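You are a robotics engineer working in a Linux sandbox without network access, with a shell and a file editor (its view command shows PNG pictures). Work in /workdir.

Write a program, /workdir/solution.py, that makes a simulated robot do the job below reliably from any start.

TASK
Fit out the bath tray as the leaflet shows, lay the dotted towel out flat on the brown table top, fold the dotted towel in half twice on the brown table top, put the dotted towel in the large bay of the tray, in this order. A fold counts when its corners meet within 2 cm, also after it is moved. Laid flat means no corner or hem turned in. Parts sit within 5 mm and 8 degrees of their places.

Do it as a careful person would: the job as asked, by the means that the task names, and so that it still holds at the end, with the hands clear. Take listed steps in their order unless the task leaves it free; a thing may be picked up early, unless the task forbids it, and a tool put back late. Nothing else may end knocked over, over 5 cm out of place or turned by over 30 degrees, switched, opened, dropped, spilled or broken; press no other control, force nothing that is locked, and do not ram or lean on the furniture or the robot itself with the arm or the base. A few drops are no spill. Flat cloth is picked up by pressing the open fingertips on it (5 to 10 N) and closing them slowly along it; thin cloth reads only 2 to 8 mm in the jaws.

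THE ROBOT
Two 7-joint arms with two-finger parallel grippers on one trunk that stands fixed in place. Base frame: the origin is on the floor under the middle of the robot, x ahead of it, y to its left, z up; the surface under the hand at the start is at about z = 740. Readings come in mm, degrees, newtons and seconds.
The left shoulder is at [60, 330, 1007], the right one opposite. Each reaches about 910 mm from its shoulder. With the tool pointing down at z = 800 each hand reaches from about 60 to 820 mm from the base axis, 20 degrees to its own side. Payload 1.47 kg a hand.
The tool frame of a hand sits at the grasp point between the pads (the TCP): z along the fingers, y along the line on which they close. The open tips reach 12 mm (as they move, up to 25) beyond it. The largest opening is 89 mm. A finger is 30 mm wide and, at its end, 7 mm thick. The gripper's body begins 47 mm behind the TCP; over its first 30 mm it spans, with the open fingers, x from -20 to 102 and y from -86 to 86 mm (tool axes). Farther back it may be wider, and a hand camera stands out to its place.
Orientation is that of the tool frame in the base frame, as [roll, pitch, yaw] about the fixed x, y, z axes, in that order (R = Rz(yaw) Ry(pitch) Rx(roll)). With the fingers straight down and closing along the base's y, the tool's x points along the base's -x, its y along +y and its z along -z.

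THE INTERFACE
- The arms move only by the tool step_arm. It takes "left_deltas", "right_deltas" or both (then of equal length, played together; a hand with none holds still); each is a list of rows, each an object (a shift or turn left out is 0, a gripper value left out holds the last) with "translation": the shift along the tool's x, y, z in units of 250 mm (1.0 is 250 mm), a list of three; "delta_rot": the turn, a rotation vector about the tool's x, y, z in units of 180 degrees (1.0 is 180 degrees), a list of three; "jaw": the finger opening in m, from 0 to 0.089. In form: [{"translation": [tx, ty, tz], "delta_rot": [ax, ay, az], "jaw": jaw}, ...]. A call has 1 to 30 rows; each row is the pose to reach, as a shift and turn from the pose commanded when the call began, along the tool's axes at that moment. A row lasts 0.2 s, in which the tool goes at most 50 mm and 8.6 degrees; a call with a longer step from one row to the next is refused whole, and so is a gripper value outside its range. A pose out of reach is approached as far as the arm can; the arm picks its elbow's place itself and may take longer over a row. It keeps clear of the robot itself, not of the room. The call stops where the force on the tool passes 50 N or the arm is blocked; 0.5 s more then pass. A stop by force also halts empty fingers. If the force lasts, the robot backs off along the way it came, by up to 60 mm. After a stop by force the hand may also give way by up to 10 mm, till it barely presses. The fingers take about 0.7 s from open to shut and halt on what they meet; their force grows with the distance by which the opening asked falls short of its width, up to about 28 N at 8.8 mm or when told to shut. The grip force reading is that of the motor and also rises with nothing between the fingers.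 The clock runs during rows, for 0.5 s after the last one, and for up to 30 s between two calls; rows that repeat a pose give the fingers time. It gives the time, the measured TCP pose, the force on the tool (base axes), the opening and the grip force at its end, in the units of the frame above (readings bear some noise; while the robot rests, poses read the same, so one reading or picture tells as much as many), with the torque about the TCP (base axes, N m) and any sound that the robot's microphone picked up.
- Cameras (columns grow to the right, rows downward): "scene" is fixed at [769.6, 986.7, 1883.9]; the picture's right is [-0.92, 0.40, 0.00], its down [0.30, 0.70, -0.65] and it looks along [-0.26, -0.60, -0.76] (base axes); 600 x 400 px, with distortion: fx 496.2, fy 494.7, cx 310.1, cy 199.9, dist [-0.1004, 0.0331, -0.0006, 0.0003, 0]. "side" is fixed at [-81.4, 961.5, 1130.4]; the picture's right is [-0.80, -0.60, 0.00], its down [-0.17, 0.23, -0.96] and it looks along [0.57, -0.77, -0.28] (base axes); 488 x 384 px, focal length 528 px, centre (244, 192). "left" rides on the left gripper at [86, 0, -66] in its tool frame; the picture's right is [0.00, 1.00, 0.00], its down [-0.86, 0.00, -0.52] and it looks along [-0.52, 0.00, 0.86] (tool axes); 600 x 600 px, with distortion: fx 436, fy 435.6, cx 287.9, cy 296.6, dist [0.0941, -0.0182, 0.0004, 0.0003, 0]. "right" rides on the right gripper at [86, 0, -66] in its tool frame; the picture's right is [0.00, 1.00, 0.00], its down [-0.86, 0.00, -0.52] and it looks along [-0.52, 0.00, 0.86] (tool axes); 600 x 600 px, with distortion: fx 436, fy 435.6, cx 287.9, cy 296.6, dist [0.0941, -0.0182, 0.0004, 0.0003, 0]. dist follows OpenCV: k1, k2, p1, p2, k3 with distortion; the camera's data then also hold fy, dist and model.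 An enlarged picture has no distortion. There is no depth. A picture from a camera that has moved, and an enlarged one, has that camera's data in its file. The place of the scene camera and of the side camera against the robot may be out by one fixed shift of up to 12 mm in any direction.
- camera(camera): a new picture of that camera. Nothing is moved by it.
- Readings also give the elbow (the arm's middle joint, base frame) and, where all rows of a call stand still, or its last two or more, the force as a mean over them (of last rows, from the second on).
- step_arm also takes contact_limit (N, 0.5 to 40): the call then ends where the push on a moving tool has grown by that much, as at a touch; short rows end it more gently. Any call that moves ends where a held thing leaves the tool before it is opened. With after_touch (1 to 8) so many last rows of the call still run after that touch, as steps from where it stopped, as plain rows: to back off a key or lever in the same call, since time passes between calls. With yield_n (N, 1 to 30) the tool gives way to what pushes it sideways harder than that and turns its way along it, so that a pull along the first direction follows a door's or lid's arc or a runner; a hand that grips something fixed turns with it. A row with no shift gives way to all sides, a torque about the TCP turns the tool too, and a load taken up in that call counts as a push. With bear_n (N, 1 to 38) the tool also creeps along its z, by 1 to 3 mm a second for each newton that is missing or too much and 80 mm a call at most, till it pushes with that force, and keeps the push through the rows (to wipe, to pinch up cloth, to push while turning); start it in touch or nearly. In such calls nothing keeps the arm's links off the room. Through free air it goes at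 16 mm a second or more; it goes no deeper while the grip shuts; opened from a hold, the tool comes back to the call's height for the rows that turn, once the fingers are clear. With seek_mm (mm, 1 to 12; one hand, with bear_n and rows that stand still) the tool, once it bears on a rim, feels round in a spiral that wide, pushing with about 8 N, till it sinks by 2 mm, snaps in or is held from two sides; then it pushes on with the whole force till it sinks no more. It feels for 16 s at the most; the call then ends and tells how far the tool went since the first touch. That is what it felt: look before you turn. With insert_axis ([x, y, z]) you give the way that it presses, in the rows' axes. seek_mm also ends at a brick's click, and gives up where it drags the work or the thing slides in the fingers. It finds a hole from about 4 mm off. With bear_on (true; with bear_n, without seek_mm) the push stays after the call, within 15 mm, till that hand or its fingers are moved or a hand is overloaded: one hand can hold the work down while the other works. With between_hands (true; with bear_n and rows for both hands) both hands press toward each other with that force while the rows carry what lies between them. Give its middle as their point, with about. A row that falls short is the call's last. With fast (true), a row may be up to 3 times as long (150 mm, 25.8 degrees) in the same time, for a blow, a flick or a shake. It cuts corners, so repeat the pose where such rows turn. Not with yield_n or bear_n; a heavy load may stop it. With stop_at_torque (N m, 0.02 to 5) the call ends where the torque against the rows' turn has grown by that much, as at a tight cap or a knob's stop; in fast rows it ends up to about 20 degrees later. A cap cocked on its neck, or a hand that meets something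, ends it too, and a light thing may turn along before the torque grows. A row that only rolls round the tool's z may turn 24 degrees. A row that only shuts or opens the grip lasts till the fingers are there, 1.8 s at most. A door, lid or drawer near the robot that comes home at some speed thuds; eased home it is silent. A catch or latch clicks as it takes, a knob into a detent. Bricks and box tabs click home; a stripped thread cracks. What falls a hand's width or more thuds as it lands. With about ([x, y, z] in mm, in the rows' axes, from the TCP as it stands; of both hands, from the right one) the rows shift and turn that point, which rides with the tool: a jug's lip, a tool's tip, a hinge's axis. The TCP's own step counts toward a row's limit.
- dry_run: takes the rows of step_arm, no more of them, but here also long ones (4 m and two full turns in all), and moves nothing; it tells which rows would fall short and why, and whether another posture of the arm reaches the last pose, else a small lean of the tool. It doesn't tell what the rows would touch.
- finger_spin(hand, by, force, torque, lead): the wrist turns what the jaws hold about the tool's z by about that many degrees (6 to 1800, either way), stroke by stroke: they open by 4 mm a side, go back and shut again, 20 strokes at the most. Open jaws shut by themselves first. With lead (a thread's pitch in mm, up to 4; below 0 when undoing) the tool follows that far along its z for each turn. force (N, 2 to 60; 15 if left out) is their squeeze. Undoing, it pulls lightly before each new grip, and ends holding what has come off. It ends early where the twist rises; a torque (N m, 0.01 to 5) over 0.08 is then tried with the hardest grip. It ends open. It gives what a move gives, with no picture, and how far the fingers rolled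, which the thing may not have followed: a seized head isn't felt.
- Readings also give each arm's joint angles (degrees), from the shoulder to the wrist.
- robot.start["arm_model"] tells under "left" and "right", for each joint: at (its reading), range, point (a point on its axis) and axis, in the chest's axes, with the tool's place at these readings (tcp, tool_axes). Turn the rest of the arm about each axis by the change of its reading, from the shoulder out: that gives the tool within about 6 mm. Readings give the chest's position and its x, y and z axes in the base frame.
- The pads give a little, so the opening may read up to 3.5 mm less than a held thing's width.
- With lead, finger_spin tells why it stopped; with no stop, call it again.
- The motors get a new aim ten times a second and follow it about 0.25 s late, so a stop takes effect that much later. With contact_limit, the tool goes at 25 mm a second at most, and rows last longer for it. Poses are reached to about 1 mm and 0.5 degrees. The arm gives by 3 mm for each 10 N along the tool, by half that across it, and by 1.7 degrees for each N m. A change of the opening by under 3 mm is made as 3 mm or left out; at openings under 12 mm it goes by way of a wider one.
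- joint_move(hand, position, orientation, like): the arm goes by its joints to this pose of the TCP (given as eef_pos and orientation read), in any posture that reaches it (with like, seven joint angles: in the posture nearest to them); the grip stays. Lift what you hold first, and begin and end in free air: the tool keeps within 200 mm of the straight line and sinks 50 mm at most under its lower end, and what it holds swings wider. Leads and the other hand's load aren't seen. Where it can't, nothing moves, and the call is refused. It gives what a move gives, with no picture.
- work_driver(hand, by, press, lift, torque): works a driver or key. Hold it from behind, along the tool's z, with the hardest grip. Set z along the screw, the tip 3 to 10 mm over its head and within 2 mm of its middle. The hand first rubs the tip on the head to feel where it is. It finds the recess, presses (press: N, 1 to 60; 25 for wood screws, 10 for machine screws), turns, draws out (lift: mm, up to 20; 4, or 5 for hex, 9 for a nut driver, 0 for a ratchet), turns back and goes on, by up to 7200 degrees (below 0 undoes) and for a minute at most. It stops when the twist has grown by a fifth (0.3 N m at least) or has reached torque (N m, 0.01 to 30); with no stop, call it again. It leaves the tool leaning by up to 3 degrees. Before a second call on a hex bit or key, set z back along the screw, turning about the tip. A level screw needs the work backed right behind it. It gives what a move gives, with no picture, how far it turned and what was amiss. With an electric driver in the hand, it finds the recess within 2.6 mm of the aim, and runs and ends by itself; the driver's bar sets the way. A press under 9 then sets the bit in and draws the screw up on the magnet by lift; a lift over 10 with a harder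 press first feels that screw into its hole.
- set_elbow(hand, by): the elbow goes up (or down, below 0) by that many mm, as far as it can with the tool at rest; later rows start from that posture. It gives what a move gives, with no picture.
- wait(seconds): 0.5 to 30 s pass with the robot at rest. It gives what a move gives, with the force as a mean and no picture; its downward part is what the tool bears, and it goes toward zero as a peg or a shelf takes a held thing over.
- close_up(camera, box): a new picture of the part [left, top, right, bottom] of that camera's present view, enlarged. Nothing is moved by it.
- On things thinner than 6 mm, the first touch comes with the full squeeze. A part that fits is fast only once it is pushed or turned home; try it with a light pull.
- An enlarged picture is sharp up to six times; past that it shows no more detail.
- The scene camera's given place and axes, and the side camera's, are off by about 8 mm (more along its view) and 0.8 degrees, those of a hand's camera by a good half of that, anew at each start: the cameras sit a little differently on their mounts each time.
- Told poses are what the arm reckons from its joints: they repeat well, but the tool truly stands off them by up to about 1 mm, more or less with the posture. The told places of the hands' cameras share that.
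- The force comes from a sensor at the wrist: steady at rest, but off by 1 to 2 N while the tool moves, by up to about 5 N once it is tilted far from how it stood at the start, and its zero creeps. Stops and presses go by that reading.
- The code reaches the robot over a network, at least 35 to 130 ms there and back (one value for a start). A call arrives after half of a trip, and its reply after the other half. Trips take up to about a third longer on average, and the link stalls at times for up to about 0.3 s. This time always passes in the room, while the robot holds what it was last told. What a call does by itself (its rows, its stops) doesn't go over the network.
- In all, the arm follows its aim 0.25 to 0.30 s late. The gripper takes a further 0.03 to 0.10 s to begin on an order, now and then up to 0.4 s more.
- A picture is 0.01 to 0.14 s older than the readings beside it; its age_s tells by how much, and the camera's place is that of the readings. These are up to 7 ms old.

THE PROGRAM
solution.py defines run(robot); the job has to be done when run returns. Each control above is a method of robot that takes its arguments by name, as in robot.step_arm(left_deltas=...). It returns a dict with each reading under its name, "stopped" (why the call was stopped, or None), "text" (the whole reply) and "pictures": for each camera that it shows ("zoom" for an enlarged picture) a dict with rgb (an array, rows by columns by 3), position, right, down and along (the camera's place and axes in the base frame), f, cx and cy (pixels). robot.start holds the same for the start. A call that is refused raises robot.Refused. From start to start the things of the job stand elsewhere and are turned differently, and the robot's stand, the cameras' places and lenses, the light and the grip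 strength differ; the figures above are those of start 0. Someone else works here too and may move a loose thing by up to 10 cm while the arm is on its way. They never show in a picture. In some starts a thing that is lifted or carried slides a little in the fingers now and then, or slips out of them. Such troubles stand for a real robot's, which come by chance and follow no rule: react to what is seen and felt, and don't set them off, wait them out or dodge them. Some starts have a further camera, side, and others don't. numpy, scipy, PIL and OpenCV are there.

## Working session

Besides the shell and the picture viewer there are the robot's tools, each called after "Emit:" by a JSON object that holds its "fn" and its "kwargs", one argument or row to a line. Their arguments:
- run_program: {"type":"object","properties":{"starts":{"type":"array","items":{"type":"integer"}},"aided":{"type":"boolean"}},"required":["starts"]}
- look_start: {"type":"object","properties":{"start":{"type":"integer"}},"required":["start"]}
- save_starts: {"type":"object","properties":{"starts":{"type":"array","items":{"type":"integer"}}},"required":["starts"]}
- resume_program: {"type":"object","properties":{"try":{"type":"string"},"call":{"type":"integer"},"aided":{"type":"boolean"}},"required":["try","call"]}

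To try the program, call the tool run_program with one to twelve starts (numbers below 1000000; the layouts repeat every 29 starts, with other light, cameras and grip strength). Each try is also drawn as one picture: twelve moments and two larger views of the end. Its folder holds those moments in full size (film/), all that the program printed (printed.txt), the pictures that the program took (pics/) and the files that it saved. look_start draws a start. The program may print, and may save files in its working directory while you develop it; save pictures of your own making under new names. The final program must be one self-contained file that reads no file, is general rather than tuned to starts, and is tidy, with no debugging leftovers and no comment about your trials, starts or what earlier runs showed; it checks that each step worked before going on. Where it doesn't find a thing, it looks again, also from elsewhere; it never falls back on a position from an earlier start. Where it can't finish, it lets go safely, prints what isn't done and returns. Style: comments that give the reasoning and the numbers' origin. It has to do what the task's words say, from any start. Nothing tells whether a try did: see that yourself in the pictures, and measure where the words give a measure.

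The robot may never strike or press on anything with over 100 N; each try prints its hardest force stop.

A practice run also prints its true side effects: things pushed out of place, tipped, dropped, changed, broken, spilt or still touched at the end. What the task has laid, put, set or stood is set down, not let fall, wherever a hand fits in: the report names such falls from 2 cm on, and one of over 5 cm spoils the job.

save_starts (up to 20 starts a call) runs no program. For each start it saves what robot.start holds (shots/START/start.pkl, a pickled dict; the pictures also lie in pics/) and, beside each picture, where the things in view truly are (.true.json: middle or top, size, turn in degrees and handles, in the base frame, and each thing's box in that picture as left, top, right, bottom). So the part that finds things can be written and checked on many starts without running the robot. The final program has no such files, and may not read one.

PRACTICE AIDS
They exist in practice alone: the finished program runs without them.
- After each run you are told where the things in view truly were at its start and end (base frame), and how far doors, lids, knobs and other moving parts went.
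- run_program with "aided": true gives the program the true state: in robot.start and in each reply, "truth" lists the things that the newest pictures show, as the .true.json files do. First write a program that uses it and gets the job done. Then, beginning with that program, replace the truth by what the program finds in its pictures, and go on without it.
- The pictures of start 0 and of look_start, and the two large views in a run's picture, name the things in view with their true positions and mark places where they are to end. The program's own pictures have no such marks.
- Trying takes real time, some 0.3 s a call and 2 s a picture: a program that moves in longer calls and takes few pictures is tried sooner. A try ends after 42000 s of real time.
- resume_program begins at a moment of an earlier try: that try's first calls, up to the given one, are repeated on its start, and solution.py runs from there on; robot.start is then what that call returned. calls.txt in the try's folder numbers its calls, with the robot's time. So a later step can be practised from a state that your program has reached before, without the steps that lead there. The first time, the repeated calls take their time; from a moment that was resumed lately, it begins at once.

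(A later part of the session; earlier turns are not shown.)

```bash
cd /workdir; cat src/h_towel.py
```

```text
# ---------------------------------------------------------------------------------------------
# Handling cloth
# ---------------------------------------------------------------------------------------------

LAYER = 1.9             # the cloth's thickness, as the fingertips feel it
BITE = 36.0             # how far in from a corner the inner finger comes down
SKEWS = (0, 10, -10, 20, -20)
AHEAD, LEFTWARD = np.eye(2)
SHUTTING = np.r_[np.linspace(OPEN, 0, 14), 0, 0]    # openings, one a row, that shut the jaws slowly

# Ways to get a finger under cloth: the hand's lean, by how much a hem overhangs the table, and
# how deep the finger goes. The lesser ones are for a table close to the robot.
SCOOPS = ((45, 38, 41), (35, 30, 30), (25, 23, 20))


def fingertips(pose):
    """The middle of the shut fingers' ends (30 by 14), at the height of their lowest edge."""
    axes = tool_axes(pose)
    return pose[:3] + axes[:, 2] * tip_length(0) - UP * (abs(axes[2, :2]) @ [15, 7])


def tip_pose(hand, point, heading, lean=(0, 0), kept=np.zeros(2)):
    """The pose with the shut fingertips at this point, turned and leant as the arm needs it.

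    Its lean in the direction `kept` is not lessened for that.
    """
    pose = off_the_stops(hand, np.array([*point, heading, *lean], float))
    outward = unit(pose[:2] - shoulder(hand)[:2])
    for _ in range(40):
        pose[:3] += point - fingertips(pose)
        spare = spare_reach(hand, pose)
        if 7 < spare < 500:
            break
        change = outward * np.sign(100 - spare)
        pose[4:] += unit(change - min(change @ kept, 0) * kept)
    return pose


def pad_end(pose, opening, side):
    """The lower edge of the pad that stands to this side."""
    axes = tool_axes(pose)
    return pose[:3] + axes @ [0, np.sign(axes[:2, 1] @ side) * opening / 2, tip_length(opening)]


def with_pad_at(point, attitude, opening, side):
    """The pose with this heading and lean that has that edge at the point."""
    pose = np.array([*point, *attitude], float)
    return shifted(pose, point - pad_end(pose, opening, side))


def lean_apart(poses, hands):
    """Lean these hands to their own sides, about their fingertips, till the arms are clear."""
    poses = dict(poses)
    for hand in list(hands) * 14:
        pose = poses[hand]
        if -SIDE[hand] * pose[5] > 34 or not arms_meet(poses):
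            break
        poses[hand] = tip_pose(hand, fingertips(pose), pose[3], pose[4:] - [0, 3 * SIDE[hand]])
    return poses


def kept_apart(ways):
    """The same ways, with the hands leaning apart wherever two come close."""
    if len(ways) == 1:
        return ways
    stages = [lean_apart(zip(ways, poses), SIDE) for poses in zip(*ways.values())]
    return {hand: [stage[hand] for stage in stages] for hand in ways}


class Pinch:
    """A hand's way to take cloth, with the jaws closing along the tip's inward way.

    The inner finger comes down `bite` in from the edge and stays, while the outer one sweeps
    the edge up to it. `facing` is the side to which the hand's camera looks.
    """

    lean = 0

    def __init__(self, hand, tip, facing, layers=1):
        self.hand, self.tip, self.facing, self.layers = hand, tip, facing, layers
        self.bite = BITE + 8 * (layers - 1)     # the outer layers have farther to go round
        self.opening, self.jaws = self.bite + 10, self.bite * tip.inward
        shut, wide = at_height([tip.bite(self.bite), tip.bite(self.bite / 2 - 5)], TABLE)
        heading = in_range(hand, [*wide, angle_of(tip.inward) + 90 * facing, 0, 0])[3]
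        self.hover = tip_pose(hand, wide + 140 * UP, heading)
        self.inward, lean = toward(self.hover[3] - 90 * facing), 0
        for point, opening in ((shut, 0), (wide, self.opening)):
            straddle = self.straddle(layers * LAYER - 1, opening)
            lean = tip_pose(hand, point, heading, lean + straddle, self.inward)[4:] - straddle
        self.pose = tip_pose(hand, wide, heading, lean, self.inward)
        self.strain = norm(self.pose[4:])
        # Lifting straight up would drag the towel along.
        self.lifted = tip_pose(hand, shut + [*12 * self.inward, 24], heading)
        # On which side of the jaws, along the tool's x, a true corner's long hem comes out.
        self.long_side = 0 if tip.hems is None else -np.sign(toward(self.pose[3]) @ tip.hems[0])

    def straddle(self, step, opening):
        """The lean that has the outer finger on the table and the inner one a step higher."""
        return np.degrees(step / (max(opening, 0.3 * self.opening) + 7)) * self.inward


class Scoop:
    """A hand's way to take cloth by its faces, where it hangs over the table's edge.

    The hand leans inward. Its lower finger goes down past the hem, in under it and up, and
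    stays there while the upper one shuts. Unlike a pinch, this puts no lasting bend in the cloth
    and cannot miss a layer. The grip is a tip on a hem, with its place given from the corner.
    """

    long_side = 0

    def __init__(self, hand, corner, grip, facing, layers, edge, lean, depth):
        self.hand, self.corner, self.facing, self.lean = hand, corner, facing, lean
        self.rest = grip, facing, layers, edge, lean, depth
        self.tip, inward = grip.moved(corner.place), grip.inward
        tip, sideways = self.tip, grip.is_sideways
        # The pad, 30 wide, keeps 5 from the table. Its face must not push the hem away, and a
        # side hem droops by 17 across it.
        room = min(edge - 5 - 15 * abs(inward[1]) - tip.place[0], 6 + 8 * layers)
        under = min(np.inf if sideways else room / inward[0],
                    (depth - 17 * sideways) * np.tan(np.radians(lean)) - 3)
        self.bite = under + 3.5
        # Where the jaws leave the cloth, from the corner; shutting on a hem draws it in a little.
        self.jaws = grip.bite(self.bite + 4 * layers * (abs(inward).max() > 0.9))
        heading = in_range(hand, [*tip.place, TABLE, angle_of(inward) + 90 * facing, 0, 0])[3]
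        marks = [(-8, 70, OPEN), (-8, -0.4 * depth, OPEN), (under, -depth, OPEN), (under, 0, OPEN)]
        marks += [(self.bite, 5, opening) for opening in (OPEN, *SHUTTING[:-1])]
        poses = [with_pad_at(at_height(tip.bite(along), TABLE + height), [heading, *lean * inward],
                             opening, -inward) for along, height, opening in marks]
        self.way, self.shutting, self.pose = poses[:5], poses[4:], poses[-1]
        # From there a side hem is neither behind a finger nor out of the picture.
        self.hover = shifted(poses[0], sideways * np.array([55, -45, 0]))

    def at(self, corner):
        return Scoop(self.hand, corner, *self.rest)


class ClothHands:
    """Looks at the towel, takes it, carries it and lets go of it."""

    def __init__(self, cell):
        self.cell = cell
        self.centre = None      # about where the towel is
        self.holds = {}         # by hand: the pinch with which it has the towel

    # Looking -----------------------------------------------------------------------------------

    def find(self):
        cell = self.cell
        for lookouts in (LOOKOUTS, MORE_LOOKOUTS):
            if len(cell.heap) == 0:
                cell.note_heap([view for hand in SIDE for view in cell.scan(hand, lookouts)])
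        if len(cell.heap) == 0:
            raise Trouble('the towel was not found')
        self.centre, cell.heap = np.median(cell.heap, 0)[:2], np.empty((0, 3))

    def overview(self, height=520, top=TABLE + LAYER):
        """See the whole towel from above, with a hand that holds nothing."""
        cell = self.cell
        if self.centre is None:
            self.find()
        far_right = self.centre[1] < max(-180, cell.things[TRAY].centre[1] + 143)
        hand = 'right' if 'left' in self.holds or far_right and not self.holds else 'left'
        if OTHER[hand] not in self.holds:
            cell.park(OTHER[hand])
        for _ in range(3):
            # Aimed short of the middle, as the fingers fill the picture's lowest third.
            point = at_height(self.centre - 0.22 * height * AHEAD, TABLE)
            view = cell.look_at(hand, point, height, 180, 10)
            cloth = Cloth(view, self.centre, 330, top + 1, cell.hand_parts(OTHER[hand]))
            if cloth.area < 5000:
                self.centre = None
                raise Trouble('the towel is no longer where it was')
            last, self.centre = self.centre, cloth.box().mean(0)
            if self.holds or not cloth.cut.any() or norm(self.centre - last) < 15:
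                break
        return cloth

    def look_closely(self, grasp):
        """Go over the place with open jaws and look again."""
        cell, hand = self.cell, grasp.hand
        self.make_room(hand, grasp.pose, grasp.hover)
        cell.travel(hand, grasp.hover, OPEN)
        return Cloth(cell.look(hand), grasp.tip.bite(20), 110, covers=cell.hand_parts(OTHER[hand]))

    def aim(self, pinch, leeway):
        """The pinch as a close look has it; a single corner or a side hem is measured anew."""
        hand, tip, cloth = pinch.hand, pinch.tip, self.look_closely(pinch)
        if pinch.layers > 1 and tip.is_sideways:
            nearest = max(tip.place[0] - 55, self.cell.table_edge + 25)
            return self.fitting(hand, cloth.onto_side(tip, nearest), pinch.facing, 2)
        for seen in cloth.tips() if pinch.layers == 1 and tip.free else ():
            shift = norm(seen.place - tip.place)
            if shift < leeway and seen.inward @ tip.inward > 0.6:
                aimed = Pinch(hand, seen, pinch.facing)
                better = seen.hems is not None or tip.hems is None or shift > 10
                return aimed if better and self.can_pinch(aimed) else pinch
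        if not cloth.is_at(tip.bite(pinch.bite)):
            raise Trouble('the towel has moved')
        return pinch

    # Taking and letting go ---------------------------------------------------------------------

    def is_clear(self, hand, way, opening):
        points = self.cell.obstacles()
        return (all(reachable(hand, pose) for pose in way)
                and all(clearance(pose, opening, points) > 2 for pose in way[::-1]))

    def first_clear(self, plans, opening=10):
        for ways in map(kept_apart, plans):
            if all(self.is_clear(hand, way, opening) for hand, way in ways.items()):
                return ways
        raise Trouble('there is no room to lay the towel')

    def can_pinch(self, pinch, margin=0):
        """Leant by more than 10 degrees, a pad's far end stands 5 mm off the cloth."""
        opening = pinch.opening + 2 * (pinch.layers - 1 + margin)
        return (pinch.strain + margin < 10.5 and pinch.pose[0] > self.cell.table_edge
                and self.is_clear(pinch.hand, [pinch.hover, pinch.pose], opening))

    def fitting(self, hand, tip, facing, layers, margin=0):
        """The pinch at this tip, a little askew if there is no room for it otherwise."""
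        tips = [Tip(tip.place, toward(angle_of(tip.inward) + skew)) for skew in SKEWS]
        pinches = [Pinch(hand, each, facing, layers) for each in tips]
        return next((pinch for pinch in pinches if self.can_pinch(pinch, margin)), pinches[0])

    def make_room(self, hand, *way):
        """Get the other hand out of the way of these poses: it parks, or leans if it has cloth."""
        cell, other = self.cell, OTHER[hand]
        for pose in way:
            poses = {hand: pose, other: cell.pose(other)}
            if other in self.holds and arms_meet(poses):
                leant = lean_apart(poses, [other])[other]
                cell.move(self.first_clear({other: [shifted(leant, rise * UP)]}
                                           for rise in (0, 20, 40)))
            elif other not in self.holds and arms_meet(poses, 35):
                cell.park(other)

    def touch(self, hand, pose, opening, height):
        """Feel down toward a pose from that far above; gives it as it is at the first touch."""
        cell = self.cell
        cell.move({hand: shifted(pose, height * UP)}, opening=opening)
        cell.glide({hand: shifted(pose, -5 * UP)}, step=4, contact_limit=3)
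        return lifted_to(pose, cell.place(hand)[2] + 0.3 * max(cell.force(hand)[2], 0))

    def close_on(self, pinch):
        """Press the open fingertips down, shut them slowly and lift what they have."""
        cell, hand, widest = self.cell, pinch.hand, pinch.opening
        self.make_room(hand, pinch.pose, pinch.lifted)
        pose = self.touch(hand, pinch.pose, widest, 20 if pinch.tip.score > 0.6 else 45)
        anchor = pad_end(pose, widest, pinch.inward)
        gap = np.clip(pad_end(pose, widest, -pinch.inward)[2] - TABLE - 1, 0, 9) * pinch.tip.free

        def standing(opening):
            leant = pose + [0, 0, 0, 0, *pinch.straddle(gap, opening)]
            return shifted(leant, anchor - pad_end(leant, opening, pinch.inward))

        if gap > LAYER:
            anchor = pad_end(self.touch(hand, standing(widest), widest, 6), widest, pinch.inward)
        openings = np.r_[widest, np.linspace(widest, 0, int(widest / 6) + 2), 0, 0]
        # Arm and pads give 0.45 mm a newton, so 3.5 mm past the first touch press with 8 N. The
        # fingers are a row late, and a row that moved them alone would wait for them.
        path = [shifted(standing(opening), (0.4 * (row % 2) - 3.7) * UP)
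                for row, opening in enumerate([widest, *openings[:-1]])]
        cell.play({hand: path}, openings)
        cell.glide({hand: pinch.lifted}, step=15)
        if self.has_cloth(hand):
            self.holds[hand] = pinch

    def has_cloth(self, hand):
        return 0.7 < self.cell.opening(hand) < 22

    def take(self, *pinches):
        """Pinch with one hand after the other; one that misses looks and tries again."""
        if not all(map(self.can_pinch, pinches)):
            raise Trouble('the hands cannot take the towel where it lies')
        for pinch in pinches:
            for leeway in (25, 50, 50):
                if pinch.hand not in self.holds:
                    self.close_on(self.aim(pinch, leeway))
            if pinch.hand not in self.holds:
                raise Trouble(f'the {pinch.hand} hand does not get hold of the towel')

    def grasp_for(self, hand, corner, grip, facing, layers=1):
        """The best scoop that has room once the corner is slid out, else a pinch where it lies."""
        edge, points = self.cell.table_edge, np.vstack([self.cell.obstacles(), PLATE])
        for lean, overhang, depth in SCOOPS:
            # Staggered layers need a deeper bite, but from 30 on a hem may droop straight down.
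            # A finger that comes from the side needs 25 of room.
            overhang = 28 if grip.is_sideways else min(overhang, 21 + 3 * layers)
            scoop = Scoop(hand, corner.moved([edge - overhang - corner.place[0], 0]), grip, facing,
                          layers, edge, lean, depth)
            if scoop.bite > 9 and all(
                    reachable(hand, pose) and clearance(pose, OPEN, points, floor=False) > 2
                    for pose in (scoop.hover, *scoop.way)):
                return scoop
        return self.fitting(hand, grip.moved(corner.place), facing, layers)

    def take_by_faces(self, corners, grasps, top=TABLE + LAYER):
        """Slide these corners out to where their scoops want them and take them; pinch the rest."""
        cell, edge = self.cell, self.cell.table_edge
        presses, shifts, scoops = {}, {}, {}
        for corner, grasp in zip(corners, grasps):
            if grasp.lean:
                # The fingers press 17 from the table's edge at the least; the cloth lags by 3.
                # Slid by one end, a strip turns, and its corner goes a tenth farther than they do.
                shift = (grasp.corner.place - corner.place) * (1 - 0.1 * grasp.tip.is_sideways)
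                press = edge + 17 - min(shift[0], 0), grasp.tip.bite(40)[1] - shift[1]
                presses[grasp.hand] = Tip(np.array(press), grasp.tip.inward)
                shifts[grasp.hand], scoops[grasp.hand] = [shift + 3 * unit(shift)], grasp
        if scoops:
            if norm(list(shifts.values())).max() > 8:
                self.slide(presses, shifts, top, 0)
            for hand, scoop in scoops.items():
                scoops[hand] = scoop.at(self.look_closely(scoop).onto_side(scoop.corner, edge + 5))
            cell.move({hand: scoop.way[:3] for hand, scoop in scoops.items()}, step=14)
            cell.move({hand: scoop.way[3:] for hand, scoop in scoops.items()}, step=8)
            cell.play({hand: each.shutting for hand, each in scoops.items()}, SHUTTING)
            self.holds.update(scoops)
            if not all(map(self.has_cloth, scoops)):
                raise Trouble('the towel was not caught at the edge of the table')
        self.take(*(grasp for grasp in grasps if not grasp.lean))

    def carry(self, ways, step=30):
        self.cell.move(ways, slack=30, step=step)
        if not all(map(self.has_cloth, self.holds)):
            raise Trouble('the towel slipped out')

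    def let_go(self, hand, outward):
        """Open, and lay the end that stood in the jaws over outward, as the cloth keeps a bend.

        The inner finger stays at first, then swings round the bend so as not to drag, and pats
        the end down.
        """
        cell, pose = self.cell, self.cell.pose(hand)
        root = at_height(fingertips(pose), TABLE)
        openings = np.array([10, 20, 30, 30])
        marks = [(0, 7), *zip(openings / 2, [8] * 4), (15, 18), (29, 18), (37, 10), (39, 0)]
        points = [root + [*out * outward, rise] for out, rise in marks]
        # Close to the leaflet the hand leans away from it, and at worst leaves the swing out.
        ways = ([tip_pose(hand, point, pose[3], (lean, 0)) for point in points[:count]]
                for count in (9, 6) for lean in (0, 10, 20, 30))
        way = next((way for way in ways if self.is_clear(hand, way, 30)), [pose] * 5)
        self.make_room(hand, way[0])
        if norm(pose - way[0]) > 4:
            cell.glide({hand: way[0]})
        cell.play({hand: way[1:5]}, openings)
        self.holds.pop(hand, None)
        if way[6:]:
            cell.glide({hand: way[5:]}, step=6, contact_limit=5)
        clear = tip_pose(hand, fingertips(backed_off(way[3], 100)), pose[3], way[3][4:])
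        cell.move({hand: [backed_off(cell.pose(hand), 40), clear]})

    def withdraw(self, outwards):
        """Open, and draw these hands' outer fingers out level from under the cloth."""
        cell, anchors = self.cell, {}
        for hand, outward in outwards.items():
            anchors[hand] = pad_end(cell.pose(hand), 0, outward)
            self.holds.pop(hand, None)

        def path(hand, marks):
            return [with_pad_at(anchors[hand] + [*out * outwards[hand], 0], cell.pose(hand)[3:],
                                opening, outwards[hand]) for opening, out in marks]

        # The poses allow for the fingers being a row late.
        marks = ((0, 0), (12, 0), (12, 0), (24, 0), (24, 0), (24, 0), (24, 0),
                 (24, 8), (34, 16), (44, 24), (44, 32), (44, 32))
        openings = [opening for opening, _ in (*marks[1:], marks[-1])]
        cell.play({hand: path(hand, marks) for hand in outwards}, openings)
        cell.glide({hand: [tip_pose(hand, anchors[hand] + [*30 * outward, rise], cell.pose(hand)[3],
                                    cell.pose(hand)[4:]) for rise in (30, 110)]
                    for hand, outward in outwards.items()}, step=25)

    # Smoothing ---------------------------------------------------------------------------------

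    def iron(self, edges, top=TABLE + LAYER, depth=55):
        """Flatten what is curled or turned over at these hands' edges, whose top is that high.

        It is a pinch played backward: the inner finger holds the cloth down `depth` in, while
        the outer one skims outward, rising a little to lift a hook over, and pats the very edge.
        """
        cell = self.cell
        ahead = np.r_[depth - 20, depth - 20, np.linspace(depth - 20, 2, int(depth / 8)), 2, 2, 2]
        openings = depth - 7 - ahead        # the finger's end is 7 thick
        heights = np.interp(ahead, (2, 11, 23, 40), (2, 5, 3.5, 3))
        heights[-2:] = -4

        def way(hand, edge, facing, tilt):
            pin = at_height(edge.bite(depth), top - 2.5)
            heading = in_range(hand, [*pin, angle_of(edge.inward) + 90 * facing, 0, 0])[3]
            upright = tip_pose(hand, at_height(edge.bite(depth / 2), top), heading,
                               tilt * toward(heading))
            poses = []
            for opening, height in zip(np.r_[openings[0], openings[:-1]], np.r_[3, heights[:-1]]):
                lean = min((height + 1) / (opening + 7), 0.14)
                pose = upright.copy()
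                pose[4:] -= (np.degrees(lean) + upright[4:] @ edge.inward) * edge.inward
                lift = 7 * max(lean, 0) + 15 * abs(tool_axes(pose)[2, 0])
                poses.append(shifted(pose, pin + lift * UP - pad_end(pose, opening, edge.inward)))
            return [shifted(poses[0], 7 * UP), *poses, shifted(poses[-1], 15 * UP)]

        ways = {}
        for skew, (hand, edge) in itertools.product(SKEWS, edges.items()):
            if hand in ways:
                continue
            edge = Tip(edge.place, toward(angle_of(edge.inward) + skew))
            options = [way(hand, edge, facing, tilt) for tilt in (0, 8, -8) for facing in (1, -1)]
            heading = cell.pose(hand)[3]
            for each in sorted(options, key=lambda way: 20 * norm(way[-1][4:])
                               + abs(way[0][3] - heading)):
                if self.is_clear(hand, [each[0], each[-2]], depth - 9):
                    ways.setdefault(hand, each)
        together = len(ways) == 2 and not arms_meet({hand: way[0] for hand, way in ways.items()})
        for group in [ways] if together else [{hand: ways[hand]} for hand in ways]:
            for hand, poses in group.items():
                self.make_room(hand, poses[0])
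                cell.travel(hand, shifted(poses[0], 45 * UP), openings[0])
            cell.move({hand: poses[0] for hand, poses in group.items()}, step=25)
            cell.play(group, np.r_[openings[0], openings, openings[-1]])
            cell.move({hand: shifted(poses[-1], 80 * UP) for hand, poses in group.items()})

    def point_at(self, hand, corner, top, depth):
        """Bring the shut fingers over the cloth inside a corner; gives the pose that is on it."""
        cell, point = self.cell, at_height(corner.bite(depth), top)
        for spin, lean in itertools.product((90, 135, 45, 0), (0, 12, 24)):
            headings = [in_range(hand, [*point, heading, 0, 0])[3]
                        for heading in angle_of(corner.inward) + spin + np.array([0, 180])]
            for heading in sorted(headings, key=lambda heading: abs(heading - cell.pose(hand)[3])):
                pose = tip_pose(hand, point, heading, -lean * corner.inward)
                if self.is_clear(hand, [pose], 25):
                    self.make_room(hand, pose, shifted(pose, 100 * UP))
                    cell.travel(hand, shifted(pose, 60 * UP), 0)
                    return pose
        raise Trouble(f'the {hand} hand cannot get at a corner')

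    def slide(self, corners, shifts, top=TABLE + LAYER, depth=34):
        """Press these hands' fingertips on inside corners, and take the cloth through shifts."""
        cell, ways = self.cell, {}
        for hand, corner in corners.items():
            pose = self.touch(hand, self.point_at(hand, corner, top - 2, depth), 0, 18)
            marks = np.repeat([(0, 0), *shifts[hand]], 2, 0)    # 2 mm past the touch are 4 N
            ways[hand] = [shifted(pose, [*shift, -2]) for shift in marks]
            ways[hand].append(shifted(ways[hand][-1], 16 * UP))
        cell.move(ways, step=9)
        cell.move({hand: shifted(way[-1], 75 * UP) for hand, way in ways.items()})
```

```bash
cd /workdir; grep -h -E "DONE|WOULD|END|Trying" runs/055_start*/log.txt /dev/null | cut -c1-150 | head -5; for d in runs/055_start*; do echo $d $(grep -E "DONE|WOULD|END|Trying|limit" $d/log.txt | cut -c1-110 | tr '\n' '|'); done; cat tools/f2c.py; cat tools/stag.py
```

```text
[35 114s 350r] Trying again: the bottle stand does not show between the fingers.
[44 129s 366r] Trying again: the bottle stand has moved.
[357 797s 1472r] WOULD REFOLD
[395 901s 1691r] WOULD REFOLD
[395 901s 1691r] DONE hems False gap 40.5 xy 40.1
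runs/055_start322 [35 114s 350r] Trying again: the bottle stand does not show between the fingers.|[44 129s 366r] Trying again: the bottle stand has moved.|[357 797s 1472r] WOULD REFOLD|[395 901s 1691r] WOULD REFOLD|[395 901s 1691r] DONE hems False gap 40.5 xy 40.1|[395 901s 1691r] END|
runs/055_start323 [141 315s 548r] Trying again: the soap dish has moved between the fingers.|[349 758s 1405r] WOULD REFOLD|[377 837s 1595r] DONE hems True gap 21.0 xy 15.0|[377 837s 1595r] END|
runs/055_start324 [352 780s 1555r] DONE hems False gap 13.2 xy 11.7|[352 780s 1555r] END|
runs/055_start325 [214 464s 763r] Trying again: the move was stopped: stopped in row 5 (left hand): the held thing left the tool|[454 1054s 2033r] NOTDONE hems True gap 215.1 xy 214.6| cell.glide({hand: way[5:]}, step=6, contact_limit=5)| if _time.time() - _D['t0'] > globals().get('LIMIT', 900): raise RuntimeError('dev time limit')|RuntimeError: dev time limit|[668 1535s 3402r] END|
runs/055_start326 [157 362s 591r] Trying again: the soap dish does not show between the fingers.|[165 378s 603r] Trying again: the soap dish has moved.|[358 821s 1528r] DONE hems False gap 15.7 xy 14.9|[358 821s 1528r] END|
runs/055_start327 [309 726s 1309r] . stopped: stopped in row 14 (left hand): the force on the tool passed its limit at 50 N (t|[309 726s 1309r] Trying again: the move was stopped: stopped in row 14 (left hand): the force on the tool pass|[418 981s 1883r] DONE hems True gap 10.4 xy 4.5|[418 981s 1883r] END|
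runs/055_start328 [25 38s 59r] Trying again: the leaflet was not found.|[50 77s 128r] Trying again: the leaflet was not found.|[75 114s 178r] Trying again: the leaflet was not found.|[75 114s 178r] END|
runs/055_start329 [170 386s 610r] Trying again: the fingers met something on their way to the soap.|[318 726s 1280r] Trying again: the right hand fell short.| if _time.time() - _D['t0'] > globals().get('LIMIT', 900): raise RuntimeError('dev time limit')|RuntimeError: dev time limit|[658 1494s 3404r] END|
runs/055_start330 [189 413s 633r] Trying again: the move was stopped: stopped in row 8 (left hand): the held thing left the tool|[281 602s 976r] Trying again: the right hand fell short.|[337 734s 1188r] WOULD REFOLD|[367 789s 1337r] WOULD REFOLD|[395 869s 1502r] NOTDONE hems False gap 133.0 xy 130.5|[662 1499s 3118r] . stopped: stopped in row 14 (right hand): the force on the tool passed its limit at 50 N |[662 1499s 3118r] Trying again: the move was stopped: stopped in row 14 (right hand): the force on the tool pa|[691 1572s 3252r] DONE hems False gap 10.7 xy 9.5|[691 1572s 3252r] END|
runs/055_start333 [582 1297s 3289r] Trying again: the move was stopped: stopped in row 10 (left hand): the arm was blocked (arm | cell.glide({hand: shifted(pose, -5 NOTES.md __pycache__ exp old pics runs shots solution.py src start0 tools UP)}, step=4, contact_limit=3)| if _time.time() - _D['t0'] > globals().get('LIMIT', 900): raise RuntimeError('dev time limit')|RuntimeError: dev time limit|[623 1381s 3403r] END|
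runs/055_start334 [298 674s 1199r] WOULD REFOLD|[364 842s 1594r] DONE hems False gap 27.9 xy 27.9|[364 842s 1594r] END|
runs/055_start335 [402 898s 1811r] WOULD REFOLD|[435 989s 1969r] NOTDONE hems True gap 309.5 xy 285.3|[475 1080s 2232r] Trying again: the right hand fell short.|[508 1159s 2405r] Trying again: the right hand fell short.|[520 1180s 2424r] Trying again: the hands cannot take the towel where it lies.|[527 1194s 2434r] Trying again: the hands cannot take the towel where it lies.|[534 1207s 2447r] Trying again: the hands cannot take the towel where it lies.|[640 1453s 2981r] WOULD REFOLD|[673 1550s 3143r] DONE hems True gap 19.7 xy 19.7|[673 1550s 3143r] END|
#!/usr/bin/env python3
"""fold 2: FR and NR relative to FL at each peek"""
import sys,re,ast,glob,numpy as np
def C(l):
    m=re.search(r'(\[\[-?\d+,-?\d+,\d+\],.*?\]\])',l); return np.array(ast.literal_eval(m.group(1))) if m else None
f=lambda v:'('+','.join(f'{x:3.0f}' for x in v)+')'
for g in sys.argv[1:]:
  for d in sorted(glob.glob(f'/workdir/runs/{g}')):
    st=None
    for l in open(d+'/log.txt'):
        s=l.split('] ',1)[-1].strip()
        if s.startswith('TOP'): 
            c=C(s)
            if c is not None: flat=c
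            if st=='end' and c is not None:
                print(d[-12:].replace('_start',':'),'c%d'%F[0],out,'END',f(c[F[0]]-c[F[1]])+f(c[N[0]]-c[F[1]]),view); st=None
        elif re.match(r'> fold( |$)',s):
            o=np.argsort(flat[:,0]); N=sorted(o[:2],key=lambda k:flat[k,1]); F=sorted(o[2:],key=lambda k:flat[k,1]); st=None
        elif s.startswith('> fold_again'): st='f'; out=''; n=0
        elif st and s.startswith('look'): view=s.split()[-1]
        elif st and s.startswith('PEEK la') or st and s.startswith('PEEK let'):
            c=C(s); n+=1
            if n>=3: out+=' '+s.split()[1]+f(c[F[0]]-c[F[1]])+f(c[N[0]]-c[F[1]])
            m=re.search(r'right:(\[.*?\])',s)
            if n==3 and m: out+=' tip'+f(np.array(ast.literal_eval(m[1]))-c[F[1]])
        elif st and s.startswith('> iron') and out: st='end'
        elif s.startswith('Trying'): st=None
#!/usr/bin/env python3
"""stag.py glob...  corner stack in packet coordinates (u: spine->hem, v: crease->hem), bottom first"""
import sys,re,glob,numpy as np
np.set_printoptions(linewidth=200)
for g in sys.argv[1:]:
  for d in sorted(glob.glob('/workdir/runs/'+g)):
    step=None; order=None; out=[]; lines=open(d+'/log.txt').read().split('\n'); w=''
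    for i,l in enumerate(lines):
        m=re.match(r'\[(\d+) .*?\] > (stow|inspect|fold_again|fold|unfold|spread|smooth)\b',l)
        if m: step=m[2]
        if step=='stow' and '> take ' in l+' ' and l.rstrip().endswith('take'):
            w=re.search(r' w([\d.]+)',lines[i-1]); w=w[1] if w else ''
        if '] TOP ' in l and step in('stow','inspect'):
            m=re.search(r'area \S+ (\[\[.*?\]\]) open.*frame (\[\[.*?\]\]) sides',l)
            if not m: continue
            c=np.array(eval(m[1]),float); fr=np.array(eval(m[2]),float)
            if np.linalg.norm(c[:,None]-c,axis=-1).max()>70: out.append(f'   {step} mess w{w}'); order=None; continue
            k=np.linalg.norm(fr-c[:,:2].mean(0),axis=1).argmin(); e=[fr[k]-fr[k^1],fr[k]-fr[k^2]]; e.sort(key=lambda v:-np.linalg.norm(v)); e=np.array([v/np.linalg.norm(v) for v in e])
            if order is None:
                order=np.argsort(c[:,2],kind='stable')
            cc=c[order]; rel=np.c_[(cc[:,:2]-cc[0,:2])@e.T,cc[:,2]-cc[:,2].min()]
            out.append(f"   {l.split(' ')[0][1:]:>4} {step:7s} "+' '.join(f'c{o}({a:3.0f},{b:3.0f},^{z:2.0f})' for o,(a,b,z) in zip(order,rel))+f' gap {np.linalg.norm(c[:,None]-c,axis=-1).max():.0f}'+(f' w{w}' if step=='inspect' else ''))
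            if step=='inspect': order=None
    if out: print(d.split('/')[-1]); print('\n'.join(out))
```

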